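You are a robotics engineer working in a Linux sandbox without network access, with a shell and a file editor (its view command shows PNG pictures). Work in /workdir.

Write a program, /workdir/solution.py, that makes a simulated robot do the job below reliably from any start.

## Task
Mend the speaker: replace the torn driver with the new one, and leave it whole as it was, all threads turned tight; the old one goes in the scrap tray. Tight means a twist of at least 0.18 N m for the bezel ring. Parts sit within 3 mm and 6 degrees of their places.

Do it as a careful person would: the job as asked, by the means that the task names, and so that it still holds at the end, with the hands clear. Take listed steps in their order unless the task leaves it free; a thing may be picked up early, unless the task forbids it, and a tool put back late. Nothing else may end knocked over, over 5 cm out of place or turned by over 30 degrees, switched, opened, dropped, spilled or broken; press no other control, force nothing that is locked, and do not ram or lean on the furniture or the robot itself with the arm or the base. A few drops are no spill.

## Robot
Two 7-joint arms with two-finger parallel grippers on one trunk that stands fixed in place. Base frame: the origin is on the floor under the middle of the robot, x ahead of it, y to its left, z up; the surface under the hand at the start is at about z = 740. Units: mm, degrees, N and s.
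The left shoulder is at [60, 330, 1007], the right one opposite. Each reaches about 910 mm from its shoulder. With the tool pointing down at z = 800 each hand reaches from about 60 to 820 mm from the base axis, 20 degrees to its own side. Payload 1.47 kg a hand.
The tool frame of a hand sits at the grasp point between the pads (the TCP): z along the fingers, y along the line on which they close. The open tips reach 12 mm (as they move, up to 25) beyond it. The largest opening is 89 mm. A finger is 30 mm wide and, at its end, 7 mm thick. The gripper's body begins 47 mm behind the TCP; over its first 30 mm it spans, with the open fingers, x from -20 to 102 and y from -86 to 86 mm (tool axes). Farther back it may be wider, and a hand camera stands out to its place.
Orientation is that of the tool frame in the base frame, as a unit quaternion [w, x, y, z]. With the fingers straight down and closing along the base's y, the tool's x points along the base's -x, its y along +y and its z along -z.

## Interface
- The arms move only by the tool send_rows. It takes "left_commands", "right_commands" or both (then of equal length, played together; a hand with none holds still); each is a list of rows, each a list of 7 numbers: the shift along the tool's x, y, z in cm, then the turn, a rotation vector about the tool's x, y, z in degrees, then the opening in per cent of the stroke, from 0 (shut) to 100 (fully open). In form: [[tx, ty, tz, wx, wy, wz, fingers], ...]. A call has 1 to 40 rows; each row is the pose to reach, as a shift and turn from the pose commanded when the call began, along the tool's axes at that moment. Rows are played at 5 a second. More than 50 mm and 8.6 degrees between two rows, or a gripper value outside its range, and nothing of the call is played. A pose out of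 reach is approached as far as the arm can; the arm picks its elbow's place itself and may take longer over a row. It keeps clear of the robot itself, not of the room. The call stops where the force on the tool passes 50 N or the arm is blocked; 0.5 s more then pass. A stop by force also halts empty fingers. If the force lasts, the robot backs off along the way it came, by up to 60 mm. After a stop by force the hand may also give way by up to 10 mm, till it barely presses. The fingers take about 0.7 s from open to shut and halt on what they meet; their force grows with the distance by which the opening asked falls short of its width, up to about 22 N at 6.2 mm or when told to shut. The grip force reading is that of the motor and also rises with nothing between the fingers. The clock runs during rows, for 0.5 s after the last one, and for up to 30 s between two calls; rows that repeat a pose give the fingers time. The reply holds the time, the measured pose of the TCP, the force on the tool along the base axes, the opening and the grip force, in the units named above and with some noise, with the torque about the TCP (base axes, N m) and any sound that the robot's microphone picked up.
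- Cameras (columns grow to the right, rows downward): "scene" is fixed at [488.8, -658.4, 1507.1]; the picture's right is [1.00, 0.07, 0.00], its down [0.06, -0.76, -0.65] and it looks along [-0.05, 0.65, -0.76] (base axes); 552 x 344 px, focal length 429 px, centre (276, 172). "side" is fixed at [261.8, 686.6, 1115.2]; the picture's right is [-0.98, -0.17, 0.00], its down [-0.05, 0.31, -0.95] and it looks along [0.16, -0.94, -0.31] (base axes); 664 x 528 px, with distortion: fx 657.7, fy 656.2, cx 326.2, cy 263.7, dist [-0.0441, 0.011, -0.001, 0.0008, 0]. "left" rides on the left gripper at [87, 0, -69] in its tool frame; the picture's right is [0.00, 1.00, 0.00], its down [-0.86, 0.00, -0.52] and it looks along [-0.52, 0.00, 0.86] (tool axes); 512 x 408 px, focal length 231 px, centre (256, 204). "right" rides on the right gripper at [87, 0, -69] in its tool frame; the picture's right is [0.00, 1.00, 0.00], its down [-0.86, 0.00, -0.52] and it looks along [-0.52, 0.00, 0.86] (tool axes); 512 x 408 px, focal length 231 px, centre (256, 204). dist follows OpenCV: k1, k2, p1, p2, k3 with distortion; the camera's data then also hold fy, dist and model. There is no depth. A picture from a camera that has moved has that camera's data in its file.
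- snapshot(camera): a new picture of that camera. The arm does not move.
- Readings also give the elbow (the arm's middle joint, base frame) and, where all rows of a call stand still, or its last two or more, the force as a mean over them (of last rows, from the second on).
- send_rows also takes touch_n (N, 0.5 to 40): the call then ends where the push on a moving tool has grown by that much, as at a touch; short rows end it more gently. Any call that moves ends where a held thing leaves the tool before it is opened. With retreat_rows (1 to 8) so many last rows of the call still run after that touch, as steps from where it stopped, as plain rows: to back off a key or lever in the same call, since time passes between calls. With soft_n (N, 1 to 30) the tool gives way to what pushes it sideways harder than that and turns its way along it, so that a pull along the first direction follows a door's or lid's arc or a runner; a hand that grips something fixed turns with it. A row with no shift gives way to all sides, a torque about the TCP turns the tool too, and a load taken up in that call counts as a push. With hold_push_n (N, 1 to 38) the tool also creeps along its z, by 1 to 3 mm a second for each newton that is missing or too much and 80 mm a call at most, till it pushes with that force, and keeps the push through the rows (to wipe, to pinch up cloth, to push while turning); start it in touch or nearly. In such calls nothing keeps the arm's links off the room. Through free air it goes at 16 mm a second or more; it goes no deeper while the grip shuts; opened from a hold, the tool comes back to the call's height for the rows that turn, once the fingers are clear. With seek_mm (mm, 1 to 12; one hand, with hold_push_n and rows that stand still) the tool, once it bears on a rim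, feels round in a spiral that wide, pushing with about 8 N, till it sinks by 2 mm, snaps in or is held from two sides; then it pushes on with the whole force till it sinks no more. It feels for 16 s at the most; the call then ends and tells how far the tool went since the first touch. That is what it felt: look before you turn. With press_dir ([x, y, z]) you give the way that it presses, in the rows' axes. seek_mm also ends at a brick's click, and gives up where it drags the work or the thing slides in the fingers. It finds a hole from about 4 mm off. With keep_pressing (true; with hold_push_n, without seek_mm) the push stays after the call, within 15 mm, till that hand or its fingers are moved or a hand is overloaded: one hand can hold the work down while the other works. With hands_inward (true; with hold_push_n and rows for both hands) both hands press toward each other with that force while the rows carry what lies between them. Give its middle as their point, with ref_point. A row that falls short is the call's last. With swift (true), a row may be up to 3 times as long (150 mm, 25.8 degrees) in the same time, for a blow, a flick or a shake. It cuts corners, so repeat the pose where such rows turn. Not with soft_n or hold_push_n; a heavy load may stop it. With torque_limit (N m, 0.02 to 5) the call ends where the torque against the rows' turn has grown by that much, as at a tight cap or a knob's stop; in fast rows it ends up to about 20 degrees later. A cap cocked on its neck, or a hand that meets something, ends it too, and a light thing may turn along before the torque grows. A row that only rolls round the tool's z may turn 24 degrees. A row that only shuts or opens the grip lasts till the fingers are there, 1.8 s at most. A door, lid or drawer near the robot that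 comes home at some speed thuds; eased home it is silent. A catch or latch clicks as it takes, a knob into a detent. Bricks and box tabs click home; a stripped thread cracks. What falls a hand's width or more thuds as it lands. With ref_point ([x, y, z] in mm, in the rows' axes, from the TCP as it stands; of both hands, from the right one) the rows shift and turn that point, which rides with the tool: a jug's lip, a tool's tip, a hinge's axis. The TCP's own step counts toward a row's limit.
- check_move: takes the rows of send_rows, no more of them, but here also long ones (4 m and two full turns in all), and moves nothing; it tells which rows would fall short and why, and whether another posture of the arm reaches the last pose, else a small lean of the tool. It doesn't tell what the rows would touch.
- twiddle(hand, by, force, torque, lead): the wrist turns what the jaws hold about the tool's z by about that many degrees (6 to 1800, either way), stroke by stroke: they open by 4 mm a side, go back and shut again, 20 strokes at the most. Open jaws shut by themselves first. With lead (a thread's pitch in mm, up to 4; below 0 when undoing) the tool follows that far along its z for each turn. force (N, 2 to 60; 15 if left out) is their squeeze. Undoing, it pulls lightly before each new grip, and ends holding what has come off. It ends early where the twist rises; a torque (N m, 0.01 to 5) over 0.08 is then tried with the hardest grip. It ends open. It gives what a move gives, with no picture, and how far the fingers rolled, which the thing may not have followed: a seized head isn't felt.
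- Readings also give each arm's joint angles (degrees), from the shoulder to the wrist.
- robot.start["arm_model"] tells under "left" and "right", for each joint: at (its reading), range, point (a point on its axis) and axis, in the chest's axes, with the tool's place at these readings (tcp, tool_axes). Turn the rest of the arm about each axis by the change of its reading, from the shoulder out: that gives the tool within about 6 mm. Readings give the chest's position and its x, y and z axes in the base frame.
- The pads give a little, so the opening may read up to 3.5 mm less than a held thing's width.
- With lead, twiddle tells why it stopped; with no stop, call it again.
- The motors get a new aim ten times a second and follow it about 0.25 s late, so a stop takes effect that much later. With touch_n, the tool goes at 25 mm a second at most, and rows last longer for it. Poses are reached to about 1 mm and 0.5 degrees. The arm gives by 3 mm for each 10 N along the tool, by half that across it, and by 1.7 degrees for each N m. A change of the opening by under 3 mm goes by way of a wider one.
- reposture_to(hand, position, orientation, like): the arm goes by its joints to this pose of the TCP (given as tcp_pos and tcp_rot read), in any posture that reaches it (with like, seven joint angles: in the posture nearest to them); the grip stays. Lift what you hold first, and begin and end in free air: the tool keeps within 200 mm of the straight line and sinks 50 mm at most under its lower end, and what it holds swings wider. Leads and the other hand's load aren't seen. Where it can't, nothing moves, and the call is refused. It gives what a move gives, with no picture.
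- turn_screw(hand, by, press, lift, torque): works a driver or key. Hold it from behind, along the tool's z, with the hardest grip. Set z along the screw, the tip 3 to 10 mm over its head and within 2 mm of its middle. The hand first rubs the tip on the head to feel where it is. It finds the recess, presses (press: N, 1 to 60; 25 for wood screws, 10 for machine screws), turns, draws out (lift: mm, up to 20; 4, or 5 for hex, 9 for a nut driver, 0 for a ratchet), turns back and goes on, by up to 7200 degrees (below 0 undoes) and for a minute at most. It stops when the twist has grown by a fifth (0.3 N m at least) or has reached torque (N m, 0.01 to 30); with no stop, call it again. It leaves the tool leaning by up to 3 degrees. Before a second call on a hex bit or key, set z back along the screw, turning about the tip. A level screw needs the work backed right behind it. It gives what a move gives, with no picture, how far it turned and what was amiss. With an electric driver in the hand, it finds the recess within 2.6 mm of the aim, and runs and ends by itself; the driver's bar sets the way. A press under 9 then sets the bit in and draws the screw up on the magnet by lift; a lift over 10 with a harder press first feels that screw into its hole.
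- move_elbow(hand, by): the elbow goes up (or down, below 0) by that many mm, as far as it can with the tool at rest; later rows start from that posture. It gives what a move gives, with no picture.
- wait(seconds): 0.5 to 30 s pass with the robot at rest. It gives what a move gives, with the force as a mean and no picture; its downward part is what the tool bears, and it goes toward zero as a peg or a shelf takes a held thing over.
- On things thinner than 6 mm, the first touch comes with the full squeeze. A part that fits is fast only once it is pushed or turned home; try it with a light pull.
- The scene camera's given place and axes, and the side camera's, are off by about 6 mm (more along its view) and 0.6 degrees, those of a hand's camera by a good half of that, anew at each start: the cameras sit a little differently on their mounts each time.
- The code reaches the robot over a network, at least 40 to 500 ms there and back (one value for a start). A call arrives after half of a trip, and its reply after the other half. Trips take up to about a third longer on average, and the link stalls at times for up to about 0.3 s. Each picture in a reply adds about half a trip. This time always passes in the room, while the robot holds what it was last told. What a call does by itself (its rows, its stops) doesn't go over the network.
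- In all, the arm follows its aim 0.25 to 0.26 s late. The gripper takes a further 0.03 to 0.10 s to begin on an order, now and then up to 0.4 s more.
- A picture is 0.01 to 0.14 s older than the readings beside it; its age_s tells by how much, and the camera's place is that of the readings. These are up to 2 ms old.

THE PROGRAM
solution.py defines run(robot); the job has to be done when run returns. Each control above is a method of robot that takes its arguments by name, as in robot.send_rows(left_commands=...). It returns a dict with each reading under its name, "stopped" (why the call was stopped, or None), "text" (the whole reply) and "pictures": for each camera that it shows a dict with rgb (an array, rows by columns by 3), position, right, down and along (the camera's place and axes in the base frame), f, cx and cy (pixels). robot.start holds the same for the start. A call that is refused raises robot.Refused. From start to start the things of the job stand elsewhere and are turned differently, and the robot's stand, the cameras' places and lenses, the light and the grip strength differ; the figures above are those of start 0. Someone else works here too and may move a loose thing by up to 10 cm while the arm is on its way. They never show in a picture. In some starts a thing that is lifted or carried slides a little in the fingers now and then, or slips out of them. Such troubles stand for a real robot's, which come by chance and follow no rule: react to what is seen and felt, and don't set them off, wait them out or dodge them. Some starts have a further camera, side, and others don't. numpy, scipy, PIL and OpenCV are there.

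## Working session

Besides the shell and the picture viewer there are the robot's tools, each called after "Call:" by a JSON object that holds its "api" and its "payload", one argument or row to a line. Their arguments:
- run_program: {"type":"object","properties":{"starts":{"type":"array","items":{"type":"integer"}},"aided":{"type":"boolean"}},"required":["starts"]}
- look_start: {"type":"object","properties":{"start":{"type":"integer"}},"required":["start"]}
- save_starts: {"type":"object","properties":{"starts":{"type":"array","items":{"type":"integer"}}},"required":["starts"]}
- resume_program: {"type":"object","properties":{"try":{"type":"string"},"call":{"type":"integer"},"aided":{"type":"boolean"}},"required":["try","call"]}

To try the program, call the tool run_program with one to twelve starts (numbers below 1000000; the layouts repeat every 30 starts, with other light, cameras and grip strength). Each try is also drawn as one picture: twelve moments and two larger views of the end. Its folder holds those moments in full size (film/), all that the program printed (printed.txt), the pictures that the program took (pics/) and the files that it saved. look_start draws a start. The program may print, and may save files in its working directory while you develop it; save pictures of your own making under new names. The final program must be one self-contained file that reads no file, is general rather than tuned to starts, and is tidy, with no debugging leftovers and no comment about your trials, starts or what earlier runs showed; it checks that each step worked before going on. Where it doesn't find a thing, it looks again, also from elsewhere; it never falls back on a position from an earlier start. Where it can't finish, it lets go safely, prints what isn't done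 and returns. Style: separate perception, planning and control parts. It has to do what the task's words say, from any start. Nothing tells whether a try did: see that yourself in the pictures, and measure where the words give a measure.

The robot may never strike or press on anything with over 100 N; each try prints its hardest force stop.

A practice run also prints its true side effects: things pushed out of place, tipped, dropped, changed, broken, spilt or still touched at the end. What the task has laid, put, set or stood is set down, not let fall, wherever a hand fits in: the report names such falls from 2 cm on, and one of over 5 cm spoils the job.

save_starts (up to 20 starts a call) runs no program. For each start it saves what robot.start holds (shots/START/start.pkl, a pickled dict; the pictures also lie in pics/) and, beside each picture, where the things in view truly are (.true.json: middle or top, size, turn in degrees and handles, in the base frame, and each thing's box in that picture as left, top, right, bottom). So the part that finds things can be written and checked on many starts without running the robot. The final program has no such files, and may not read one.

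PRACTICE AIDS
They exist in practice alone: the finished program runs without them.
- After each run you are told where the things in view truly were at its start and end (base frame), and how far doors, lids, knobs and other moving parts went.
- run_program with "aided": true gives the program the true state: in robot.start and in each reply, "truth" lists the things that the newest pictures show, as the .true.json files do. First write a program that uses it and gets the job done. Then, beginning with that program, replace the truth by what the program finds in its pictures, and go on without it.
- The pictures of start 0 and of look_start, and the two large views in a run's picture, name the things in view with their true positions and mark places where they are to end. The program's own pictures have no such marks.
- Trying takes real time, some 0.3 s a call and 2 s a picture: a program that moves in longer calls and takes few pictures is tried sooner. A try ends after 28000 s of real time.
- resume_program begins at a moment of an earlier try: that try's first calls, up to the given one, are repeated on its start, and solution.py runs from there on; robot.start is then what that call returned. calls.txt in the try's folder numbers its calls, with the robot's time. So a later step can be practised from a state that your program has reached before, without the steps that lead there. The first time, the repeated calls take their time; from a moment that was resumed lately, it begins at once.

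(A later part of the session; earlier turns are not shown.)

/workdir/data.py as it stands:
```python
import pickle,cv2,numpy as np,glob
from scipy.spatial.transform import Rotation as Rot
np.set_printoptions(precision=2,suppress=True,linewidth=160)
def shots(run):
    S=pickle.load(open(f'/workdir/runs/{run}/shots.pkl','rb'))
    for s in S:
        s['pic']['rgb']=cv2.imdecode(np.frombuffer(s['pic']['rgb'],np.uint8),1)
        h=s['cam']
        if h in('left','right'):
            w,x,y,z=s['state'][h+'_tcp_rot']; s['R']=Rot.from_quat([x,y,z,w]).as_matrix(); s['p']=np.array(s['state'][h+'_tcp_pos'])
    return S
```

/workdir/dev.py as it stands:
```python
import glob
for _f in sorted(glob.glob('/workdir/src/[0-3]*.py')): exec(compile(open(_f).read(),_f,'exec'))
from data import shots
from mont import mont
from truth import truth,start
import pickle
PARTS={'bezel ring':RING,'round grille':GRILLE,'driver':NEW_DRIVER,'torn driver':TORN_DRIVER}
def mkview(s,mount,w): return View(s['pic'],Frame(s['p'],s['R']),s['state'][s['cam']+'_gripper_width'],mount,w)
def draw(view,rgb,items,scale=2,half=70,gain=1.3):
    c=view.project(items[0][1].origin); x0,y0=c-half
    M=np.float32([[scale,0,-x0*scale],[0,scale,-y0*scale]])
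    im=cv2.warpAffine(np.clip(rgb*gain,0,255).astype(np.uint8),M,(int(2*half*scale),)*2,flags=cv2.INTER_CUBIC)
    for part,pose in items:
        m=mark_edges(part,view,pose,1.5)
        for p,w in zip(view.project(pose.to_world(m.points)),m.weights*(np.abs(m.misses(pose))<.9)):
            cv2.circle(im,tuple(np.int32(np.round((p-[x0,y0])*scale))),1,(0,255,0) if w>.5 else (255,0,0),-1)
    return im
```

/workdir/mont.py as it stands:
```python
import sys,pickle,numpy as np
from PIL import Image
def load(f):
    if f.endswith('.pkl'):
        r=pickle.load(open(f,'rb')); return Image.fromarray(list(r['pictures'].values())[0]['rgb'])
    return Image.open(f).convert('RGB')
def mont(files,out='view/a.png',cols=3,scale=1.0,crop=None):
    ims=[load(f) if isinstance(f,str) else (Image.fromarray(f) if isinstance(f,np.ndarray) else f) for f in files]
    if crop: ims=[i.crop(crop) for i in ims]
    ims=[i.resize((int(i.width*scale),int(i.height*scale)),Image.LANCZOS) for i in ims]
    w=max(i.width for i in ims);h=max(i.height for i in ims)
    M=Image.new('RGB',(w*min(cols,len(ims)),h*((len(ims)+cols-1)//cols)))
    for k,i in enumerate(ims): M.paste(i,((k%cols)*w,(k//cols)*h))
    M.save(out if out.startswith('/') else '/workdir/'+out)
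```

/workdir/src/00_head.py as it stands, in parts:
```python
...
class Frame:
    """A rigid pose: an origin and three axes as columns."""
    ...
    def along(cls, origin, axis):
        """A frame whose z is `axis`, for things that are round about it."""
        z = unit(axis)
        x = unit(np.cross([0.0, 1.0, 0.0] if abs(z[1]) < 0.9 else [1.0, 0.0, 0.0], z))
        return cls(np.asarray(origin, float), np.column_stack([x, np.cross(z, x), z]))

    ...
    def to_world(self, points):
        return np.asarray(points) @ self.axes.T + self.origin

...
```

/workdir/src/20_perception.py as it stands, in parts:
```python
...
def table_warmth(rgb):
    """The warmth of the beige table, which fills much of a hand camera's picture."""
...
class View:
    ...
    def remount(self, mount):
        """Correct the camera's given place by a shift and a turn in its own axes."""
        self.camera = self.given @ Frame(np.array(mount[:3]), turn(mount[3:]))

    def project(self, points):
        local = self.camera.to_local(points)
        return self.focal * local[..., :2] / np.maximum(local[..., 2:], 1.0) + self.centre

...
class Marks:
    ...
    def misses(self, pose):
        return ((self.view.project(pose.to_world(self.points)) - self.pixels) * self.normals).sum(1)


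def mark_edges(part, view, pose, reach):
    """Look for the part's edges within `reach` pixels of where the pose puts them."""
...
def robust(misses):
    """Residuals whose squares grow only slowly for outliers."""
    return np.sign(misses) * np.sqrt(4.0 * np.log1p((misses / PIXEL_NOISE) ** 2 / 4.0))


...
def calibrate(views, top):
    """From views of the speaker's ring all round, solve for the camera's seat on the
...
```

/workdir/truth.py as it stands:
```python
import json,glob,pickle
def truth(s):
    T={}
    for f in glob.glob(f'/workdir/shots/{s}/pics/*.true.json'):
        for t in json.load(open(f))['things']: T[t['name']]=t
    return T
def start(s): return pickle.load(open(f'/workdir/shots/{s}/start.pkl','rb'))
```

```bash
cd /workdir && cat lib0.py lib1.py; cat solution.py | sed -n 1,200p; cat unwrap.py; ls runs/007_start6 runs/007_start6/film; head -c 1500 runs/007_start6/calls.txt
```

```text
import numpy as np, pickle, time
from scipy.spatial.transform import Rotation as Rot
np.set_printoptions(precision=2, suppress=True)
def down(yaw=0.0):
    return Rot.from_euler('z', yaw, degrees=True).as_matrix() @ np.diag([-1.0, 1.0, -1.0])
class Arm:
    def __init__(s, robot, hand):
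        s.robot, s.hand, s.last = robot, hand, robot.start
        s.opening = min(100, robot.start[hand+'_gripper_width']/0.889)
        s.n=0
    def pose(s):
        w,x,y,z = s.last[s.hand+'_tcp_rot']
        return np.array(s.last[s.hand+'_tcp_pos'],float), Rot.from_quat([x,y,z,w]).as_matrix()
    def log(s, tag):
        r=s.last; h=s.hand; p,R=s.pose()
        print(f"{tag}: t={r['time_s']} p={p} yaw={np.degrees(np.arctan2(-R[1,0],-R[0,0])):.1f} z={R[:2,2]*57.3} F={r[h+'_contact_force']} M={r[h+'_moment']} w={r[h+'_gripper_width']} g={r[h+'_grip_force']} stop={str(r['stopped'])[:70]}")
    def rows(s, rows, tag='', **kw):
        s.last = s.robot.send_rows(**{s.hand+'_commands': rows}, **kw); s.log(tag); return s.last
    def move(s, p=None, R=None, opening=None, step=30, turn=8, tag='move', hold=1, **kw):
        p0,R0 = s.pose()
        p = p0 if p is None else np.array(p,float); R = R0 if R is None else R
        if opening is not None: s.opening = opening
        d = R0.T@(p-p0); w = Rot.from_matrix(R0.T@R).as_rotvec(degrees=True)
        n = max(1,int(np.ceil(max(np.linalg.norm(d)/step, np.linalg.norm(w)/turn))))
        n = min(n,40-hold)
        rows=[[*(d*k/n/10),*(w*k/n),s.opening] for k in list(range(1,n+1))+[n]*hold]
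        return s.rows([[float(v) for v in r] for r in rows], tag, **kw)
    def grip(s, opening, n=2, **kw):
        s.opening=opening
        return s.rows([[0,0,0,0,0,0,opening]]*n,'grip',**kw)
    def snap(s, name, cam=None):
        cam=cam or s.hand
        r=s.robot.snapshot(camera=cam)
        pickle.dump(r,open(f'{name}.pkl','wb'))
        return r
def truth(r):
    return {t['name']:t for t in (r['truth'] if isinstance(r['truth'],list) else r['truth']['things'])}
def fine(a,p,R,n=3,tol=0.35):
    for i in range(n):
        q,Q=a.pose()
        if np.linalg.norm(q-p)<tol and np.linalg.norm(Rot.from_matrix(Q.T@R).as_rotvec(degrees=True))<0.3: break
        a.move(p,R,tag='  fine')
def tr(a,name,tag):
    r=a.snap(tag); T=truth(r)
    for n in name: print('   TRUTH',n,{k:v for k,v in T.get(n,{}).items() if k in('centre','yaw','tilt','foot_top_z')})
class Arm2(Arm):
    def __init__(s,robot,hand):
        super().__init__(robot,hand); s.p,s.R=s.pose()
    def sync(s): s.p,s.R=s.pose()
    def move(s, p=None, R=None, opening=None, step=30, turn=8, tag='move', hold=1, **kw):
        p0,R0 = s.p,s.R
        p = p0 if p is None else np.array(p,float); R = R0 if R is None else R
        if opening is not None: s.opening = opening
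        d = R0.T@(p-p0); w = Rot.from_matrix(R0.T@R).as_rotvec(degrees=True)
        n = max(1,int(np.ceil(max(np.linalg.norm(d)/step, np.linalg.norm(w)/turn))))
        n = min(n,40-hold)
        rows=[[*(d*k/n/10),*(w*k/n),s.opening] for k in list(range(1,n+1))+[n]*hold]
        r=s.robot.send_rows(**{s.hand+'_commands':[[float(v) for v in r] for r in rows]}, **kw); s.last=r
        s.p,s.R=p,R
        q,Q=s.pose()
        if r['stopped']:
            u=(p-p0)/max(1e-6,np.linalg.norm(p-p0)); s.p=p0+u*((q-p0)@u)
        if tag: print(tag,'cmd',s.p,'err',q-s.p,'rot',Rot.from_matrix(Q@s.R.T).as_rotvec(degrees=True),'F',r.get(s.hand+'_mean force',r[s.hand+'_contact_force']),str(r['stopped'])[:16])
        return r
import numpy as np, pickle, time
from scipy.spatial.transform import Rotation as Rot
np.set_printoptions(precision=2, suppress=True)
def down(yaw=0.0):
    return Rot.from_euler('z', yaw, degrees=True).as_matrix() @ np.diag([-1.0, 1.0, -1.0])
class Arm:
    def __init__(s, robot, hand):
        s.robot, s.hand, s.last = robot, hand, robot.start
        s.opening = min(100, robot.start[hand+'_gripper_width']/0.889)
        s.n=0
    def pose(s):
        w,x,y,z = s.last[s.hand+'_tcp_rot']
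        return np.array(s.last[s.hand+'_tcp_pos'],float), Rot.from_quat([x,y,z,w]).as_matrix()
    def log(s, tag):
        r=s.last; h=s.hand; p,R=s.pose()
        print(f"{tag}: t={r['time_s']} p={p} yaw={np.degrees(np.arctan2(-R[1,0],-R[0,0])):.1f} z={R[:2,2]*57.3} F={r[h+'_contact_force']} M={r[h+'_moment']} w={r[h+'_gripper_width']} g={r[h+'_grip_force']} stop={str(r['stopped'])[:70]}")
    def rows(s, rows, tag='', **kw):
        s.last = s.robot.send_rows(**{s.hand+'_commands': rows}, **kw); s.log(tag); return s.last
    def move(s, p=None, R=None, opening=None, step=30, turn=8, tag='move', hold=1, **kw):
        p0,R0 = s.pose()
        p = p0 if p is None else np.array(p,float); R = R0 if R is None else R
        if opening is not None: s.opening = opening
        d = R0.T@(p-p0); w = Rot.from_matrix(R0.T@R).as_rotvec(degrees=True)
        n = max(1,int(np.ceil(max(np.linalg.norm(d)/step, np.linalg.norm(w)/turn))))
        n = min(n,40-hold)
        rows=[[*(d*k/n/10),*(w*k/n),s.opening] for k in list(range(1,n+1))+[n]*hold]
        return s.rows([[float(v) for v in r] for r in rows], tag, **kw)
    def grip(s, opening, n=2, **kw):
        s.opening=opening
        return s.rows([[0,0,0,0,0,0,opening]]*n,'grip',**kw)
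    def snap(s, name, cam=None):
        cam=cam or s.hand
        r=s.robot.snapshot(camera=cam)
        pickle.dump(r,open(f'{name}.pkl','wb'))
        return r
def truth(r):
    return {t['name']:t for t in (r['truth'] if isinstance(r['truth'],list) else r['truth']['things'])}
def fine(a,p,R,n=3,tol=0.35):
    for i in range(n):
        q,Q=a.pose()
        if np.linalg.norm(q-p)<tol and np.linalg.norm(Rot.from_matrix(Q.T@R).as_rotvec(degrees=True))<0.3: break
        a.move(p,R,tag='  fine')
def tr(a,name,tag):
    r=a.snap(tag); T=truth(r)
    for n in name: print('   TRUTH',n,{k:v for k,v in T.get(n,{}).items() if k in('centre','yaw','tilt','foot_top_z')})
class Arm2(Arm):
    def __init__(s,robot,hand):
        super().__init__(robot,hand); s.p,s.R=s.pose()
    def sync(s): s.p,s.R=s.pose()
    def move(s, p=None, R=None, opening=None, step=30, turn=8, tag='move', hold=1, **kw):
        p0,R0 = s.p,s.R
        p = p0 if p is None else np.array(p,float); R = R0 if R is None else R
        if opening is not None: s.opening = opening
        d = R0.T@(p-p0); w = Rot.from_matrix(R0.T@R).as_rotvec(degrees=True)
        n = max(1,int(np.ceil(max(np.linalg.norm(d)/step, np.linalg.norm(w)/turn))))
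        n = min(n,40-hold)
        rows=[[*(d*k/n/10),*(w*k/n),s.opening] for k in list(range(1,n+1))+[n]*hold]
        r=s.robot.send_rows(**{s.hand+'_commands':[[float(v) for v in r] for r in rows]}, **kw); s.last=r
        s.p,s.R=p,R
        q,Q=s.pose()
        if r['stopped']:
            u=(p-p0)/max(1e-6,np.linalg.norm(p-p0)); s.p=p0+u*((q-p0)@u)
        if tag: print(tag,'cmd',s.p,'err',q-s.p,'rot',Rot.from_matrix(Q@s.R.T).as_rotvec(degrees=True),'F',r.get(s.hand+'_mean force',r[s.hand+'_contact_force']),str(r['stopped'])[:16])
        return r

# ---- development recorder (not part of the final program) ----
import pickle as _pickle, cv2 as _cv2
class Recorder:
    def __init__(s, robot):
        s.robot, s.start, s.Refused = robot, robot.start, robot.Refused
        s.shots, s.last, s.tag, s.truth, s.n = [], robot.start, 'start', {}, 0
        s._truth(robot.start)
    def _truth(s, r):
        t = r.get('truth')
        s.seen = {}
        if t:
            s.seen = {x['name']: x for x in (t if isinstance(t, list) else t['things'])}
            s.truth.update(s.seen)
    def __getattr__(s, name):
        f = getattr(s.robot, name)
        def call(**kw):
            s.n += 1
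            r = f(**kw)
            if name == 'snapshot':
                s._truth(r)
                for cam, p in r['pictures'].items():
                    q = dict(p); q['rgb'] = _cv2.imencode('.png', p['rgb'])[1].tobytes()
                    s.shots.append(dict(n=s.n, tag=s.tag, cam=cam, pic=q, truth=dict(s.seen),
                        state={k: v for k, v in s.last.items() if k not in ('pictures', 'text', 'truth', 'arm_model')}))
            elif 'time_s' in r:
                s.last = r
                if r['stopped'] and 'changed by as much' not in r['stopped']: print('   [%d %s] STOP' % (s.n, name), r['stopped'][:200])
                for k in r:
                    if 'sound' in k or 'heard' in k: print('   [%d] SOUND' % s.n, k, r[k])
            return r
        return call
    def save(s): _pickle.dump(s.shots, open('shots.pkl', 'wb'))
def run(robot):
    rec=Recorder(robot)
    try: job(rec)
    finally: rec.save()
def job(robot):
    a=Arm2(robot,'right'); a.log=lambda t:None
    tilt=lambda yaw,t: down(yaw)@Rot.from_euler('y',t,degrees=True).as_matrix()
    c=np.array([470,-152.])
    for z,yaw,t in [(900,0,0),(815,0,0),(830,0,25),(815,-60,0),(815,-120,0),(830,-170,0)]:
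        a.sync(); a.move([*c,z],tilt(yaw,t),opening=100,tag='',hold=2); robot.tag='lying'; robot.snapshot(camera='right')
    a.sync(); a.move([*c,900],tilt(-90,0),tag='');a.sync(); a.move([*c,900],tilt(0,0),tag='')
    print(robot.seen['driver'])
    r=robot.check_move(right_commands=[[0,60,0,0,0,0,100]]); print({k:v for k,v in r.items() if k!='truth'})
    r=robot.check_move(right_commands=[[0,0,0,0,0,-90,100],[0,0,0,0,0,90,100]]); print({k:v for k,v in r.items() if k!='truth'})
    r=robot.check_move(right_commands=[[0,1,0,0,0,0,100]]); print({k:v for k,v in r.items() if k!='truth'})
exec(open('/workdir/src/00_head.py').read())
from data import *; from mont import *
class V0:
    def __init__(s,P,m=np.zeros(6)):
        A=np.column_stack([P['right'],P['down'],P['along']]); s.given=Frame(np.array(P['position']),Rotation.from_matrix(A).as_matrix()); s.P=P; s.set(m)
        s.F=P['rgb'].astype(np.float32)
    def set(s,m): s.fr=s.given@Frame(np.array(m[:3]),turn(m[3:]))
    def project(s,X):
        c=s.fr.to_local(X); return s.P['f']*c[...,:2]/c[...,2:]+[s.P['cx']-.5,s.P['cy']-.5]
    def sample(s,X):
        uv=s.project(X).astype(np.float32); return cv2.remap(s.F,uv[...,0],uv[...,1],cv2.INTER_CUBIC)
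def ring_score(views,c,m,radii=(21.0,29.3)):
    th=np.radians(np.arange(0,360,3)); e=np.c_[np.cos(th),np.sin(th),0*th]; t=0
    for v in views:
        v.set(m)
        for r in radii:
            X=c+np.array([r-0.6,r+0.6])[:,None,None]*e; I=v.sample(X); d=(I[1]-I[0]).reshape(24,5,3).mean(1)
            t+=np.sqrt(np.abs(d.mean(1))+3*np.abs(d[:,0]-d[:,2])).mean()
    return t
def rough(run,h):
    from scipy.optimize import minimize
    S=[s for s in shots(run) if s['cam']==h]; views=[V0(s['pic']) for s in S if s['tag']=='cal']
    c=np.array(S[1]['truth']['bezel ring']['centre'],float); c[2]=835
    best=max((np.array([x,y,z,0,0,0.]) for x in np.arange(-6,6.1,1.) for y in np.arange(-6,6.1,1.) for z in (-6,-3,0,3,6)),key=lambda m:ring_score(views[1:2],c,m))
    r=minimize(lambda m:-ring_score(views,c,m)+0.05*np.sum((m[3:]/0.3)**2),best,method='Nelder-Mead',options=dict(initial_simplex=best+np.vstack([np.zeros(6),np.diag([1,1,2,.2,.2,.2])]),maxfev=800))
    return r.x,S
if __name__=='__main__':
    ims=[]
    for run in ['007_start2','007_start6','007_start5']:
        m,S=rough(run,'right'); print(run,m)
        for tag,k,name,hh in [('cal',1,'bezel ring',15),('held bezel ring',1,'bezel ring',15),('pre2 round grille',0,'round grille',4),('held round grille',0,'round grille',4),('pre2 driver',0,'driver',14),('grip driver',0,'driver',14)]:
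            s=[s for s in S if s['tag']==tag][k]; v=V0(s['pic'],m); c=np.array(s['truth'][name]['centre'])+[0,0,hh]
            g=np.arange(-36,36,0.25); X=c+np.stack(np.broadcast_arrays(g[:,None],g[None,:],0),-1)
            im=np.clip(v.sample(X)*1.5,0,255).astype(np.uint8)
            for r in (16,20,24,28): 
                for a in range(0,360,30): cv2.circle(im,(int(round(144+4*r*np.cos(np.radians(a)))),int(round(144+4*r*np.sin(np.radians(a))))),1,(255,0,0),-1)
            ims.append(im)
    mont(ims,cols=6)
runs/007_start6:
calls.txt
film
film.png
pics
printed.txt
shots.pkl
solution.py

runs/007_start6/film:
00_0s.png
01_15s.png
02_22s.png
03_37s.png
04_51s.png
05_127s.png
06_153s.png
07_162s.png
08_181s.png
09_203s.png
10_216s.png
11_237s.png
1 1.7 s send_rows
2 1.9 s snapshot
3 3.5 s send_rows
4 3.6 s snapshot
5 6.4 s send_rows
6 9.1 s send_rows
7 9.3 s snapshot
8 11.1 s send_rows
9 11.3 s snapshot
10 14.8 s send_rows
11 15.0 s snapshot
12 18.6 s send_rows
13 18.8 s snapshot
14 22.2 s send_rows
15 25.5 s send_rows
16 26.8 s send_rows
17 31.3 s send_rows
18 35.1 s send_rows
19 35.2 s snapshot
20 37.0 s send_rows
21 37.2 s snapshot
22 40.8 s send_rows
23 41.0 s snapshot
24 44.5 s send_rows
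25 44.7 s snapshot
26 48.1 s send_rows
27 51.4 s send_rows
28 53.2 s send_rows
29 54.7 s send_rows
30 127.1 s twiddle
31 144.2 s twiddle
32 144.4 s snapshot
33 146.0 s send_rows
34 147.7 s send_rows
35 149.4 s send_rows
36 150.4 s send_rows
37 150.8 s snapshot
38 152.8 s send_rows
39 154.8 s send_rows
40 155.0 s snapshot
41 157.0 s send_rows
42 158.7 s send_rows
43 160.4 s send_rows
44 160.6 s snapshot
45 162.1 s send_rows
46 164.1 s send_rows
47 165.2 s send_rows
48 165.3 s snapshot
49 166.7 s send_rows
50 166.9 s snapshot
51 168.3 s send_rows
52 170.1 s send_rows
53 170.2 s snapshot
54 171.4 s send_rows
55 171.6 s snapshot
56 173.6 s send_rows
57 175.8 s send_rows
58 176.0 s snapshot
59 178.0 s send_rows
60 179.2 s send_rows
61 180.9 s send_rows
62 181.1 s snapshot
63 182.7 s send_rows
64 186.4 s send_rows
65 190.9 s send_rows
66 191.9 s send_rows
67 193.2 s send_rows
68 193.4 s snapshot
69 194.8 s send_rows
70 195.0 s snapshot
71 196.4 s send_rows
72 198.4 s send_rows
73 198.6 s snapshot
74 200.2 s send_rows
75 200.4 s snapsho
```

View /workdir/start0/pics/000_scene.png

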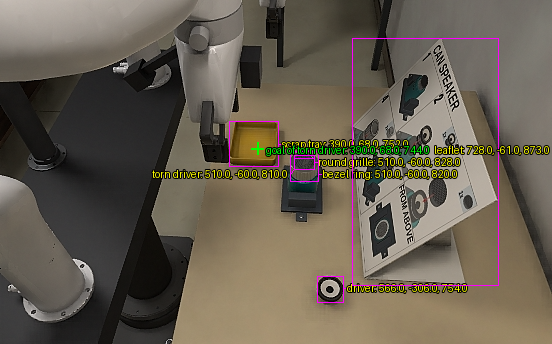

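```bash
cd /workdir && sed -n '/^def run/,$p' runs/007_start6/solution.py; python3 -c "
from data import *
S=shots('007_start2')
for i,s in enumerate(S): print(i,s['n'],s['tag'],s['cam'],s['p'],s['state'][s['cam']+'_gripper_width'])
"
```

```text
def run(robot):
    rec=Recorder(robot)
    try: job(rec)
    finally: rec.save()
def job(robot):
    P=lambda xy,z: np.array([xy[0],xy[1],z],float)
    A={h:Arm2(robot,h) for h in ('left','right')}
    for a in A.values(): a.log=lambda t:None
    def mv(a,p,yaw=0,**k):
        k.setdefault('tag','')
        r=a.move(p,down(yaw),**k)
        if r['stopped'] and 'touch_n' not in k:
            a.sync(); raise Lost(r['stopped'])
        if not r['stopped'] and np.linalg.norm(a.pose()[0]-p)>6: print('SHORT',a.hand,p,a.pose()[0],r['text'][-200:]); a.sync(); raise Lost('short')
    def snap(a,tag,name=None):
        robot.tag=tag; robot.snapshot(camera=a.hand)
        if name:
            t=robot.seen.get(name)
            if t: print(f'{robot.n} t={robot.last["time_s"]}',tag,name,t['centre'],'tilt',t['tilt'],'rel',np.array(t['centre'])-a.pose()[0],'w',a.last[a.hand+'_gripper_width'])
            else: print(tag,name,'unseen')
    xy=lambda n: np.array(robot.truth[n]['centre'][:2])
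    c=xy('bezel ring'); R,L=A['right'],A['left']
    park={'left':P((300,450),1020),'right':P((300,-450),1020)}
    def calib(a,s):
        mv(a,P(c,930)); snap(a,'cal'); mv(a,P(c,865),hold=2); snap(a,'cal')
        for y in (90,179): mv(a,P(c,865),s*y,hold=2); snap(a,'cal')
        mv(a,P(c,880),s*90); mv(a,P(c,880))
    def pick(a,name,z,high):
        p=xy(name); mv(a,P(p,max(a.p[2],high))); mv(a,P(p,z+45),opening=90); snap(a,'pre '+name,name); 
        if np.linalg.norm(xy(name)-p)>3: print('MOVED',name,p,xy(name)); return pick(a,name,z,high)
        mv(a,P(p,z+15),opening=85 if 'ring' in name else 70,hold=2); snap(a,'pre2 '+name,name)
        if np.linalg.norm(xy(name)-p)>3: print('MOVED2',name,p,xy(name)); mv(a,P(p,z+45)); return pick(a,name,z,high)
        mv(a,P(p,z),step=8); a.grip(0,2); snap(a,'grip '+name,name)
    def carry(a,name,to,z,high):
        mv(a,P(a.p,high),step=12); snap(a,'held '+name,name)
        mv(a,P(to,high)); mv(a,P(to,z+8),step=20,hold=2); snap(a,'held '+name,name)
        t=robot.truth[name]; off=(np.array(t['centre'])-a.pose()[0])[:2]
        if np.linalg.norm(off)>1.5: mv(a,P(to-off,z+8))
        mv(a,P(a.p,z-4),step=1.5,touch_n=2.5)
    def release(a,name,high):
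        a.grip(80 if 'ring' in name else 66,2); mv(a,P(a.p,a.p[2]+35),step=12,hold=2); snap(a,'set '+name,name); mv(a,P(a.p,high))
    a=R
    try:
        mv(L,P((380,c[1]+250),1020)); snap(L,'survey'); mv(R,P((380,c[1]-150),1020)); snap(R,'survey')
        mv(R,park['right']); calib(L,1); mv(L,P(c,930)); mv(L,park['left']); calib(R,-1)
        d=xy('driver'); spots=[]
        for o in [(-105,-10),(-100,-100),(-20,-150),(-110,-190),(-30,-250),(-120,-280)]:
            if np.linalg.norm(c+o-d)>95 and np.linalg.norm(c+o-xy('scrap tray'))>135: spots.append(c+o)
        mv(R,P(c,833),opening=85,step=10); R.grip(0,2)
        for k in range(4):
            R.last=robot.twiddle(hand='right',by=-1500,force=25,lead=-2); print('tw',R.pose()[0],R.last['fingers rolled'],R.last['right_joint angles'][6])
            if R.last['stopped']: break
        R.sync(); R.opening=0; snap(R,'off','bezel ring')
        yaw=np.degrees(np.arctan2(-R.R[1,0],-R.R[0,0])); yaw=yaw-360 if R.last['right_joint angles'][6]>0 and yaw>0 else yaw
        mv(R,P(c,868),yaw,step=8); mv(R,P(c,868),yaw/2); mv(R,P(c,868),0)
        carry(R,'bezel ring',spots[1],768,868); release(R,'bezel ring',880)
        pick(R,'round grille',848.7,880); carry(R,'round grille',spots[0],764.7,860); release(R,'round grille',880)
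        mv(R,park['right']); a=L; mv(L,P(c,930))
        pick(L,'torn driver',840.7,880); t=xy('scrap tray'); carry(L,'torn driver',t,788.7,872); print('tray moved',xy('scrap tray')-t); release(L,'torn driver',900); mv(L,park['left']); a=R
        mv(R,P(c,900)); snap(R,'empty')
        pick(R,'driver',784.7,880); carry(R,'driver',c,840.7,872); release(R,'driver',880)
        pick(R,'round grille',764.7,880); carry(R,'round grille',xy('driver'),848.7,860); release(R,'round grille',880)
        pick(R,'bezel ring',768,880); carry(R,'bezel ring',xy('round grille'),856,868)
        if R.last['stopped']: print('ring on grille',R.pose()[0])
        mv(R,P(R.p,834),step=1.5,touch_n=2.5); snap(R,'seated','bezel ring')
        if R.p[2]>845: raise Lost('ring high')
        for k in range(4):
            R.last=robot.twiddle(hand='right',by=1500,force=20,lead=2,torque=0.3); print('tw',R.pose()[0],R.last['fingers rolled'])
            if R.last['stopped']: break
        R.sync(); R.move(P(c,880),opening=90,tag=''); snap(R,'done','bezel ring')
    except Lost as e:
        print('LOST',e,robot.n,a.pose()[0]); snap(a,'lost'); robot.wait(seconds=3); a.sync(); a.move(P(a.p,930),opening=100,tag=''); snap(a,'lost')
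        print({n:(t['centre'],t['tilt']) for n,t in robot.seen.items() if 'centre' in t})
0 2 survey left [ 379.   239.5 1019.5] 88.8
1 4 survey right [ 381.  -159.7 1020. ] 88.9
2 7 cal left [459.2 -11.2 930.1] 88.8
3 9 cal left [460.3 -10.4 866.5] 88.8
4 11 cal left [460.1  -9.8 865.4] 88.8
5 13 cal left [459.4 -10.3 864.8] 88.8
6 19 cal right [459.7 -11.  928.8] 88.9
7 21 cal right [460.1 -11.1 864.1] 88.9
8 23 cal right [459.3  -9.2 865.1] 88.9
9 25 cal right [459.1 -10.  864.5] 88.9
10 32 off right [459.8  -9.9 846.3] 58.9
11 37 held bezel ring right [460.5  -9.9 867.4] 58.9
12 40 held bezel ring right [ 359.9 -110.   776. ] 58.9
13 44 set bezel ring right [ 359.9 -110.3  804.6] 71.3
14 48 pre round grille right [459.  -12.2 892.4] 79.8
15 50 pre2 round grille right [458.7 -11.  862.6] 61.9
16 53 grip round grille right [460.1 -10.5 848.7] 48.0
17 55 held round grille right [459.8 -10.  860.2] 48.0
18 58 held round grille right [356.  -21.2 772.5] 48.0
19 62 set round grille right [355.4 -19.6 801.1] 58.9
20 68 pre torn driver left [461.5  -9.4 884.8] 79.9
21 70 pre2 torn driver left [459.9 -10.3 855.4] 62.2
22 73 grip torn driver left [459.7 -10.4 840. ] 48.0
23 75 held torn driver left [460.9  -9.6 871.7] 48.0
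24 78 held torn driver left [486.3 171.  796.1] 48.0
25 82 set torn driver left [487.4 172.3 822.7] 58.7
26 86 empty right [459.9  -8.2 900.5] 58.9
27 89 pre driver right [ 411.7 -219.8  827.5] 79.8
28 91 pre2 driver right [ 412.7 -220.1  798.4] 61.8
29 94 grip driver right [ 411.  -219.2  783.6] 48.0
30 96 held driver right [ 411.5 -219.2  872.5] 48.0
31 99 held driver right [460.2  -9.2 849.4] 48.0
32 103 set driver right [461.2  -9.5 875. ] 58.8
33 107 pre round grille right [357.5 -18.3 808. ] 79.6
34 109 pre2 round grille right [356.6 -18.8 779.4] 61.5
35 112 grip round grille right [356.5 -19.6 764.2] 47.9
36 114 held round grille right [358.  -18.  860.2] 47.5
37 117 held round grille right [461.7  -7.1 857.6] 47.5
38 121 set round grille right [461.4  -8.5 883. ] 58.5
39 125 pre bezel ring right [ 360.7 -112.1  812.8] 79.6
40 127 pre2 bezel ring right [ 361.2 -110.8  783.6] 75.5
41 130 grip bezel ring right [ 360.9 -110.6  767.5] 58.8
42 132 held bezel ring right [ 360.9 -109.8  867.6] 58.8
43 135 held bezel ring right [464.9  -8.3 864.3] 58.8
44 139 seated right [465.1  -9.1 859.4] 58.8
45 140 lost right [465.1  -9.1 859.4] 58.8
46 143 lost right [465.4  -8.6 930.3] 88.8
```

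```bash
cd /workdir && python3 -c "
from data import *
from mont import mont
S=shots('007_start2')
mont([s['pic']['rgb'] for s in S[:20]],cols=5,scale=0.75)
"
```

```text
(no output)
```

View /workdir/view/a.png

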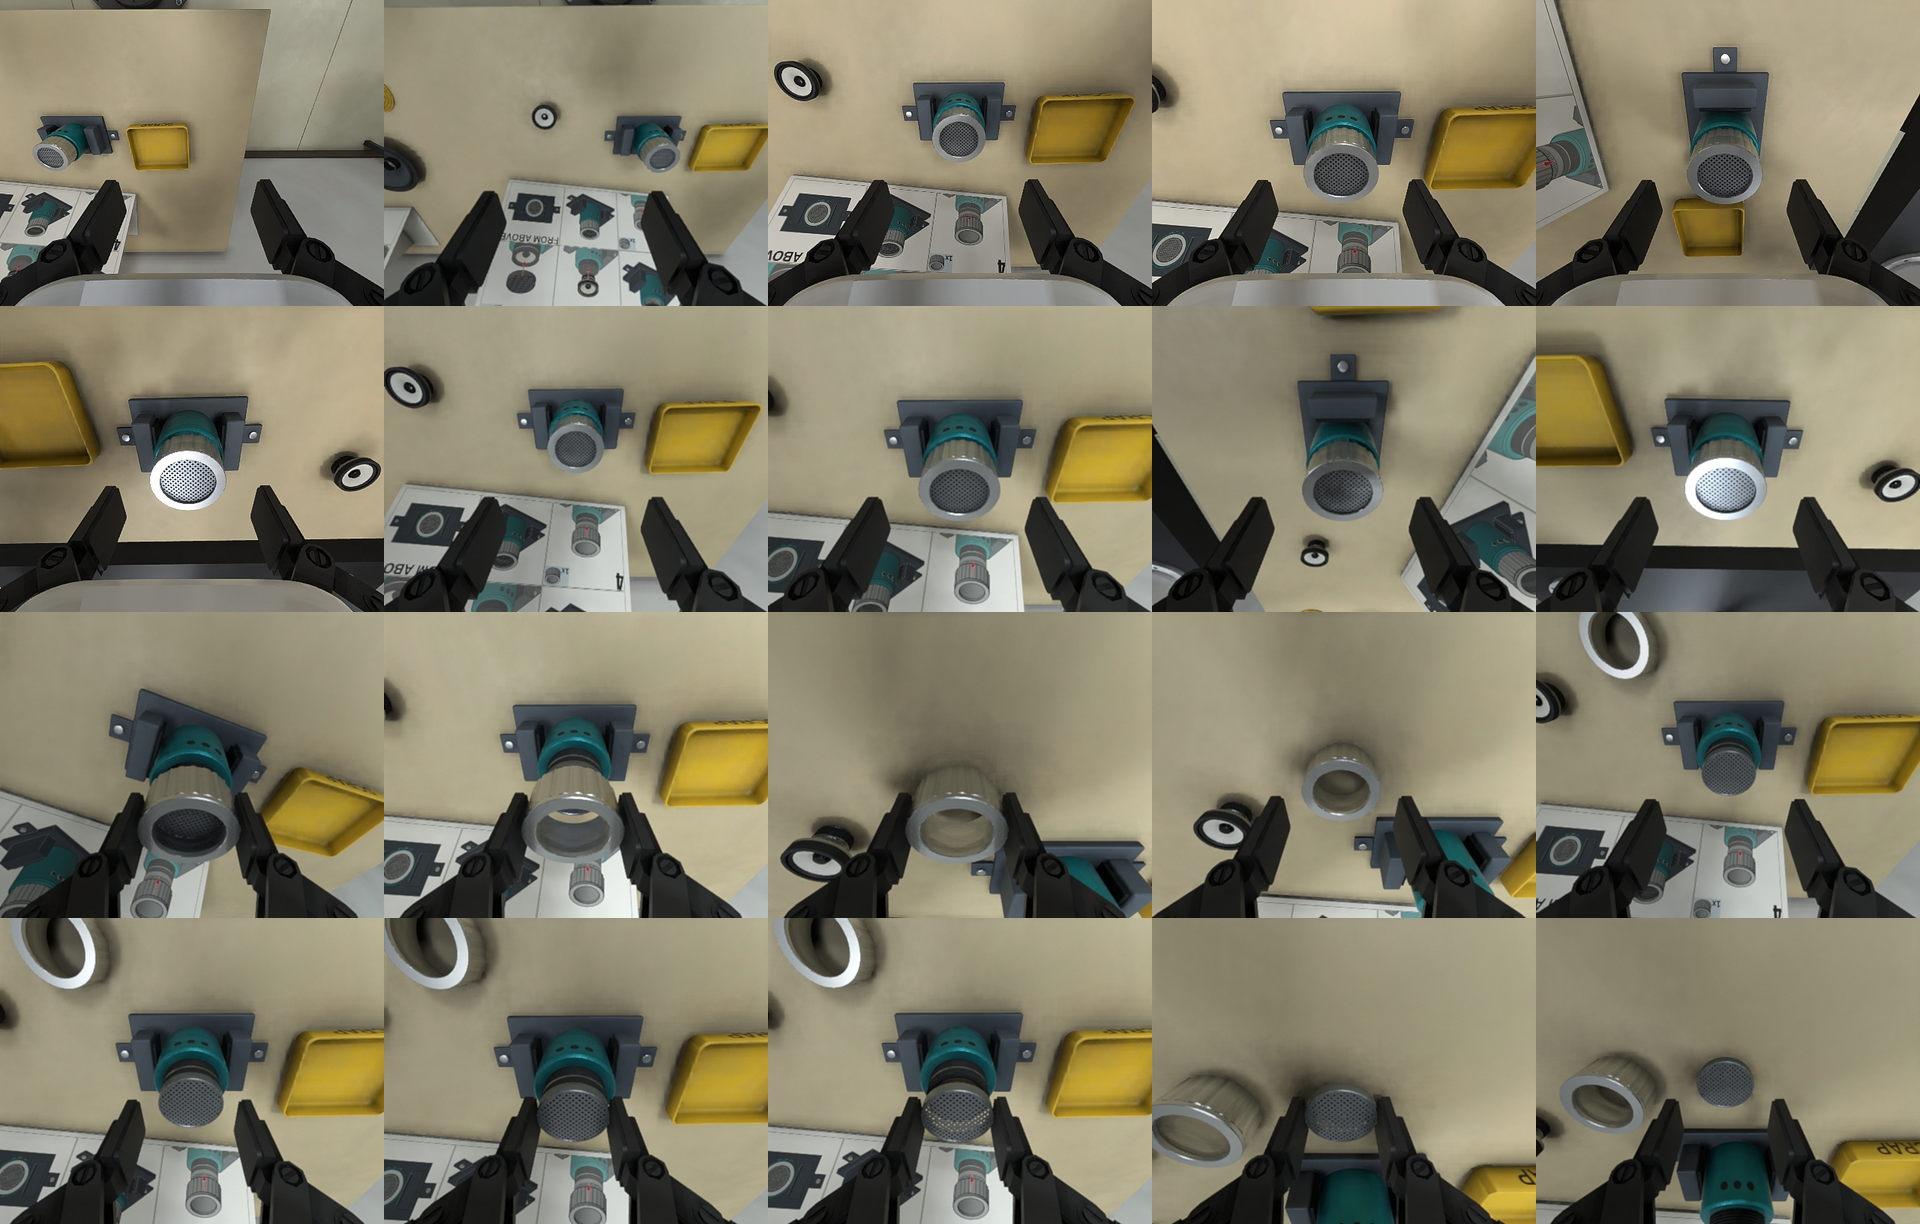

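```bash
cd /workdir && cat > tune.py <<'EOF'
exec(open('dev.py').read())
import sys
RUNS=[f'007_start{k}' for k in (1,2,4,5,6,8)]
def true_pose(part,t):
    return Frame.along(np.array(t['centre'])+[0,0,part.height/2],UP)
def mount_fixed(views,top):
    m,t,q=calibrate(views,top)
    # move along the degenerate direction so that the height is right
    for v in views: v.remount(m)
    shift=views[0].given.axes.T@(top-t)*1.0
    shift=views[1].given.axes.T@np.array([0,0,top[2]-t[2]])
    m=m+np.r_[shift,0,0,0]
    return m,Frame.along(at(t,top[2]),UP)
D=[]
for run in RUNS:
    S=shots(run)
    for h in('left','right'):
        w=table_warmth([s for s in S if s['cam']==h][0]['pic']['rgb']); cal=[s for s in S if s['cam']==h and s['tag']=='cal']
        c=np.array(cal[0]['truth']['bezel ring']['centre'])+[0,0,15.]
        m,_=mount_fixed([mkview(s,np.zeros(6),w) for s in cal],c); print(run,h,m,w)
        for s in S:
            if s['cam']==h: s['mount']=m; s['w']=w; s['run']=run; D.append(s)
pickle.dump(D,open('/tmp/D.pkl','wb'))
EOF
python3 tune.py; python3 -c "
from data import *
print(shots('007_start2')[12]['truth'])
from truth import *
print(sorted(set(truth(s)['bezel ring']['centre'][2] for s in range(30))))"
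```

```text
007_start1 left [ 2.45  0.07  5.17  0.6  -0.01 -0.02] 0.2750000000000004
007_start1 right [ 2.58 -0.53  7.45  0.18 -0.2  -0.16] 0.3450000000000005
007_start2 left [ 2.82  3.86 -2.3   0.2  -0.1  -0.07] 0.2750000000000004
007_start2 right [ 2.15 -1.97  7.29  0.07 -0.22 -0.05] 0.22500000000000037
007_start4 left [-3.02  0.68  5.21  0.54  0.09  0.12] 0.1550000000000003
007_start4 right [ 0.05  1.71  2.71  0.14  0.02 -0.07] 0.18500000000000033
007_start5 left [-0.38  0.76 -4.91  0.04  0.01 -0.12] 0.18500000000000033
007_start5 right [ 4.11  2.28  7.79 -0.01  0.42  0.22] 0.20500000000000035
007_start6 left [-0.61  3.39  6.55  0.16 -0.37 -0.16] 0.20500000000000035
007_start6 right [  1.42   2.99 -10.45  -0.01   0.24   0.12] 0.20500000000000035
007_start8 left [-1.89 -0.06  2.74  0.38  0.36  0.19] 0.31500000000000045
007_start8 right [-2.34  3.2   6.95 -0.02 -0.31 -0.1 ] 0.2750000000000004
{'driver': {'name': 'driver', 'centre': [410.0, -220.0, 754.0], 'size': [48.0, 48.0, 28.0], 'yaw': -54.0, 'tilt': 0, 'foot_top_z': [740.0, 768.0]}, 'round grille': {'name': 'round grille', 'centre': [460.0, -10.0, 828.0], 'size': [48.0, 48.0, 8.0], 'yaw': -90.0, 'tilt': 0, 'foot_top_z': [824.0, 832.0]}, 'bezel ring': {'name': 'bezel ring', 'centre': [360.0, -110.0, 762.0], 'size': [59.0, 59.0, 30.0], 'yaw': -90.0, 'tilt': 1, 'foot_top_z': [746.0, 777.0]}, 'torn driver': {'name': 'torn driver', 'centre': [460.0, -10.0, 810.0], 'size': [48.0, 48.0, 28.0], 'yaw': -90.0, 'tilt': 0, 'foot_top_z': [796.0, 824.0]}, 'can scrap': {'name': 'can scrap', 'top': [486.0, 171.0, 744.0], 'size': [124.0, 104.0], 'yaw': -88.0}, 'scrap tray': {'name': 'scrap tray', 'centre': [486.0, 171.0, 752.0], 'size': [130.0, 110.0, 25.0], 'yaw': -88.0, 'tilt': 0, 'foot_top_z': [740.0, 765.0]}, 'leaflet': {'name':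 'leaflet', 'centre': [703.0, -134.0, 873.0], 'size': [420.0, 193.0, 265.0], 'yaw': -98.0, 'tilt': 0, 'foot_top_z': [740.0, 1005.0]}, 'spider ring': {'name': 'spider ring', 'centre': [370.0, -550.0, 746.0], 'size': [72.0, 68.0, 12.0], 'yaw': -90.0, 'tilt': 0, 'foot_top_z': [740.0, 752.0]}}
[820.0]
```

```bash
cd /workdir && cat > tune2.py <<'EOF'
exec(open('dev.py').read())
import sys,copy
D=pickle.load(open('/tmp/D.pkl','rb'))
CAND={'bezel ring':[(29.2,-0.4),(21.2,-0.2),(29.3,-29.7),(25.6,-30.0),(21,-3)],
 'round grille':[(23.5,-0.3),(23.9,-7.8),(21.5,0)],
 'driver':[(16.8,-1.5),(23.6,-0.3),(23.8,-7),(15,-27.5),(5.5,-7),(20.5,0)],
 'torn driver':[(16.8,-1.5),(23.6,-0.3),(23.8,-7),(15,-27.5),(5.5,-7)]}
for name,part in PARTS.items():
    items=[]
    for s in D:
        if name in s['truth'] and s['truth'][name]['tilt']<=1 and (s['tag'].endswith(' '+name) and s['tag'].split(' ',1)[1]==name or (s['tag']=='cal' and name=='bezel ring')):
            items.append((s,mkview(s,s['mount'],s['w']),Frame.along(np.array(s['truth'][name]['centre'])+[0,0,part.height/2],UP)))
    print(name,len(items))
    for r0,h0 in CAND[name]:
        r,h=r0,h0; P=copy.copy(part)
        for it in range(3):
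            P.edges=[(r,h)]; M=[(mark_edges(P,v,p,2.0 if it==0 else 1.5),p) for s,v,p in items]
            def res(x):
                out=[(x-[r0,h0])/3]
                for m,p in M:
                    q=m.points*[x[0]/r,x[0]/r,0]+[0,0,x[1]]
                    out.append(m.weights*robust(((m.view.project(p.to_world(q))-m.pixels)*m.normals).sum(1)*0.6))
                return np.concatenate(out)
            r,h=least_squares(res,[r,h]).x
        P.edges=[(r,h)]; M=[(mark_edges(P,v,p,1.5),p) for s,v,p in items]
        print('  ',(r0,h0),'->',round(r,2),round(h,2),'n',sum(m.expected for m,p in M),'support %.2f'%(sum((m.weights*(abs(m.misses(p))<.9)).sum() for m,p in M)/max(1,sum(m.expected for m,p in M))))
    del items,M
EOF
python3 tune2.py
```

```text
bezel ring 92
   (29.2, -0.4) -> 28.87 -0.55 n 2205 support 0.77
   (21.2, -0.2) -> 21.26 -0.35 n 2204 support 0.78
   (29.3, -29.7) -> 29.06 -27.88 n 596 support 0.62
   (25.6, -30.0) -> 25.08 -29.89 n 713 support 0.56
   (21, -3) -> 22.46 -4.48 n 819 support 0.58
round grille 66
   (23.5, -0.3) -> 23.5 -0.48 n 1584 support 0.78
   (23.9, -7.8) -> 23.78 -7.33 n 650 support 0.76
   (21.5, 0) -> 22.8 0.25 n 1584 support 0.64
driver 34
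   (16.8, -1.5) -> 17.21 -2.83 n 796 support 0.80
   (23.6, -0.3) -> 23.67 -0.83 n 799 support 0.57
   (23.8, -7) -> 23.71 -7.12 n 285 support 0.65
   (15, -27.5) -> 14.78 -27.38 n 192 support 0.70
   (5.5, -7) -> 6.8 -7.56 n 792 support 0.81
   (20.5, 0) -> 20.26 -0.52 n 797 support 0.59
torn driver 36
   (16.8, -1.5) -> 17.16 -3.03 n 864 support 0.85
   (23.6, -0.3) -> 23.63 -0.86 n 864 support 0.58
   (23.8, -7) -> 23.88 -6.33 n 360 support 0.79
   (15, -27.5) -> 15.22 -26.28 n 210 support 0.58
   (5.5, -7) -> 5.19 -5.21 n 864 support 0.77
```

```bash
cd /workdir && cat > v1.py <<'EOF'
exec(open('dev.py').read())
D=pickle.load(open('/tmp/D.pkl','rb'))
ims=[]
for run in ('007_start2','007_start8'):
  for tag,k in [('held bezel ring',1),('pre2 bezel ring',0),('held round grille',0),('pre2 round grille',0),('set round grille',1),('held driver',1),('set driver',0),('pre2 driver',0),('pre2 torn driver',0),('empty',0)]:
    L=[s for s in D if s['run']==run and s['tag']==tag]
    if len(L)<=k: continue
    s=L[k]; name=tag.split(' ',1)[1] if ' ' in tag else 'bezel ring'; part=PARTS[name]; v=mkview(s,s['mount'],s['w'])
    c=np.array(s['truth'][name]['centre'])+[0,0,part.height/2] if tag!='empty' else at(s['p'],816)
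    ims.append(draw(v,s['pic']['rgb'],[(part,Frame.along(c,UP))],scale=2.4,half=78))
mont(ims,cols=5)
EOF
python3 v1.py
```

```text
(no output)
```

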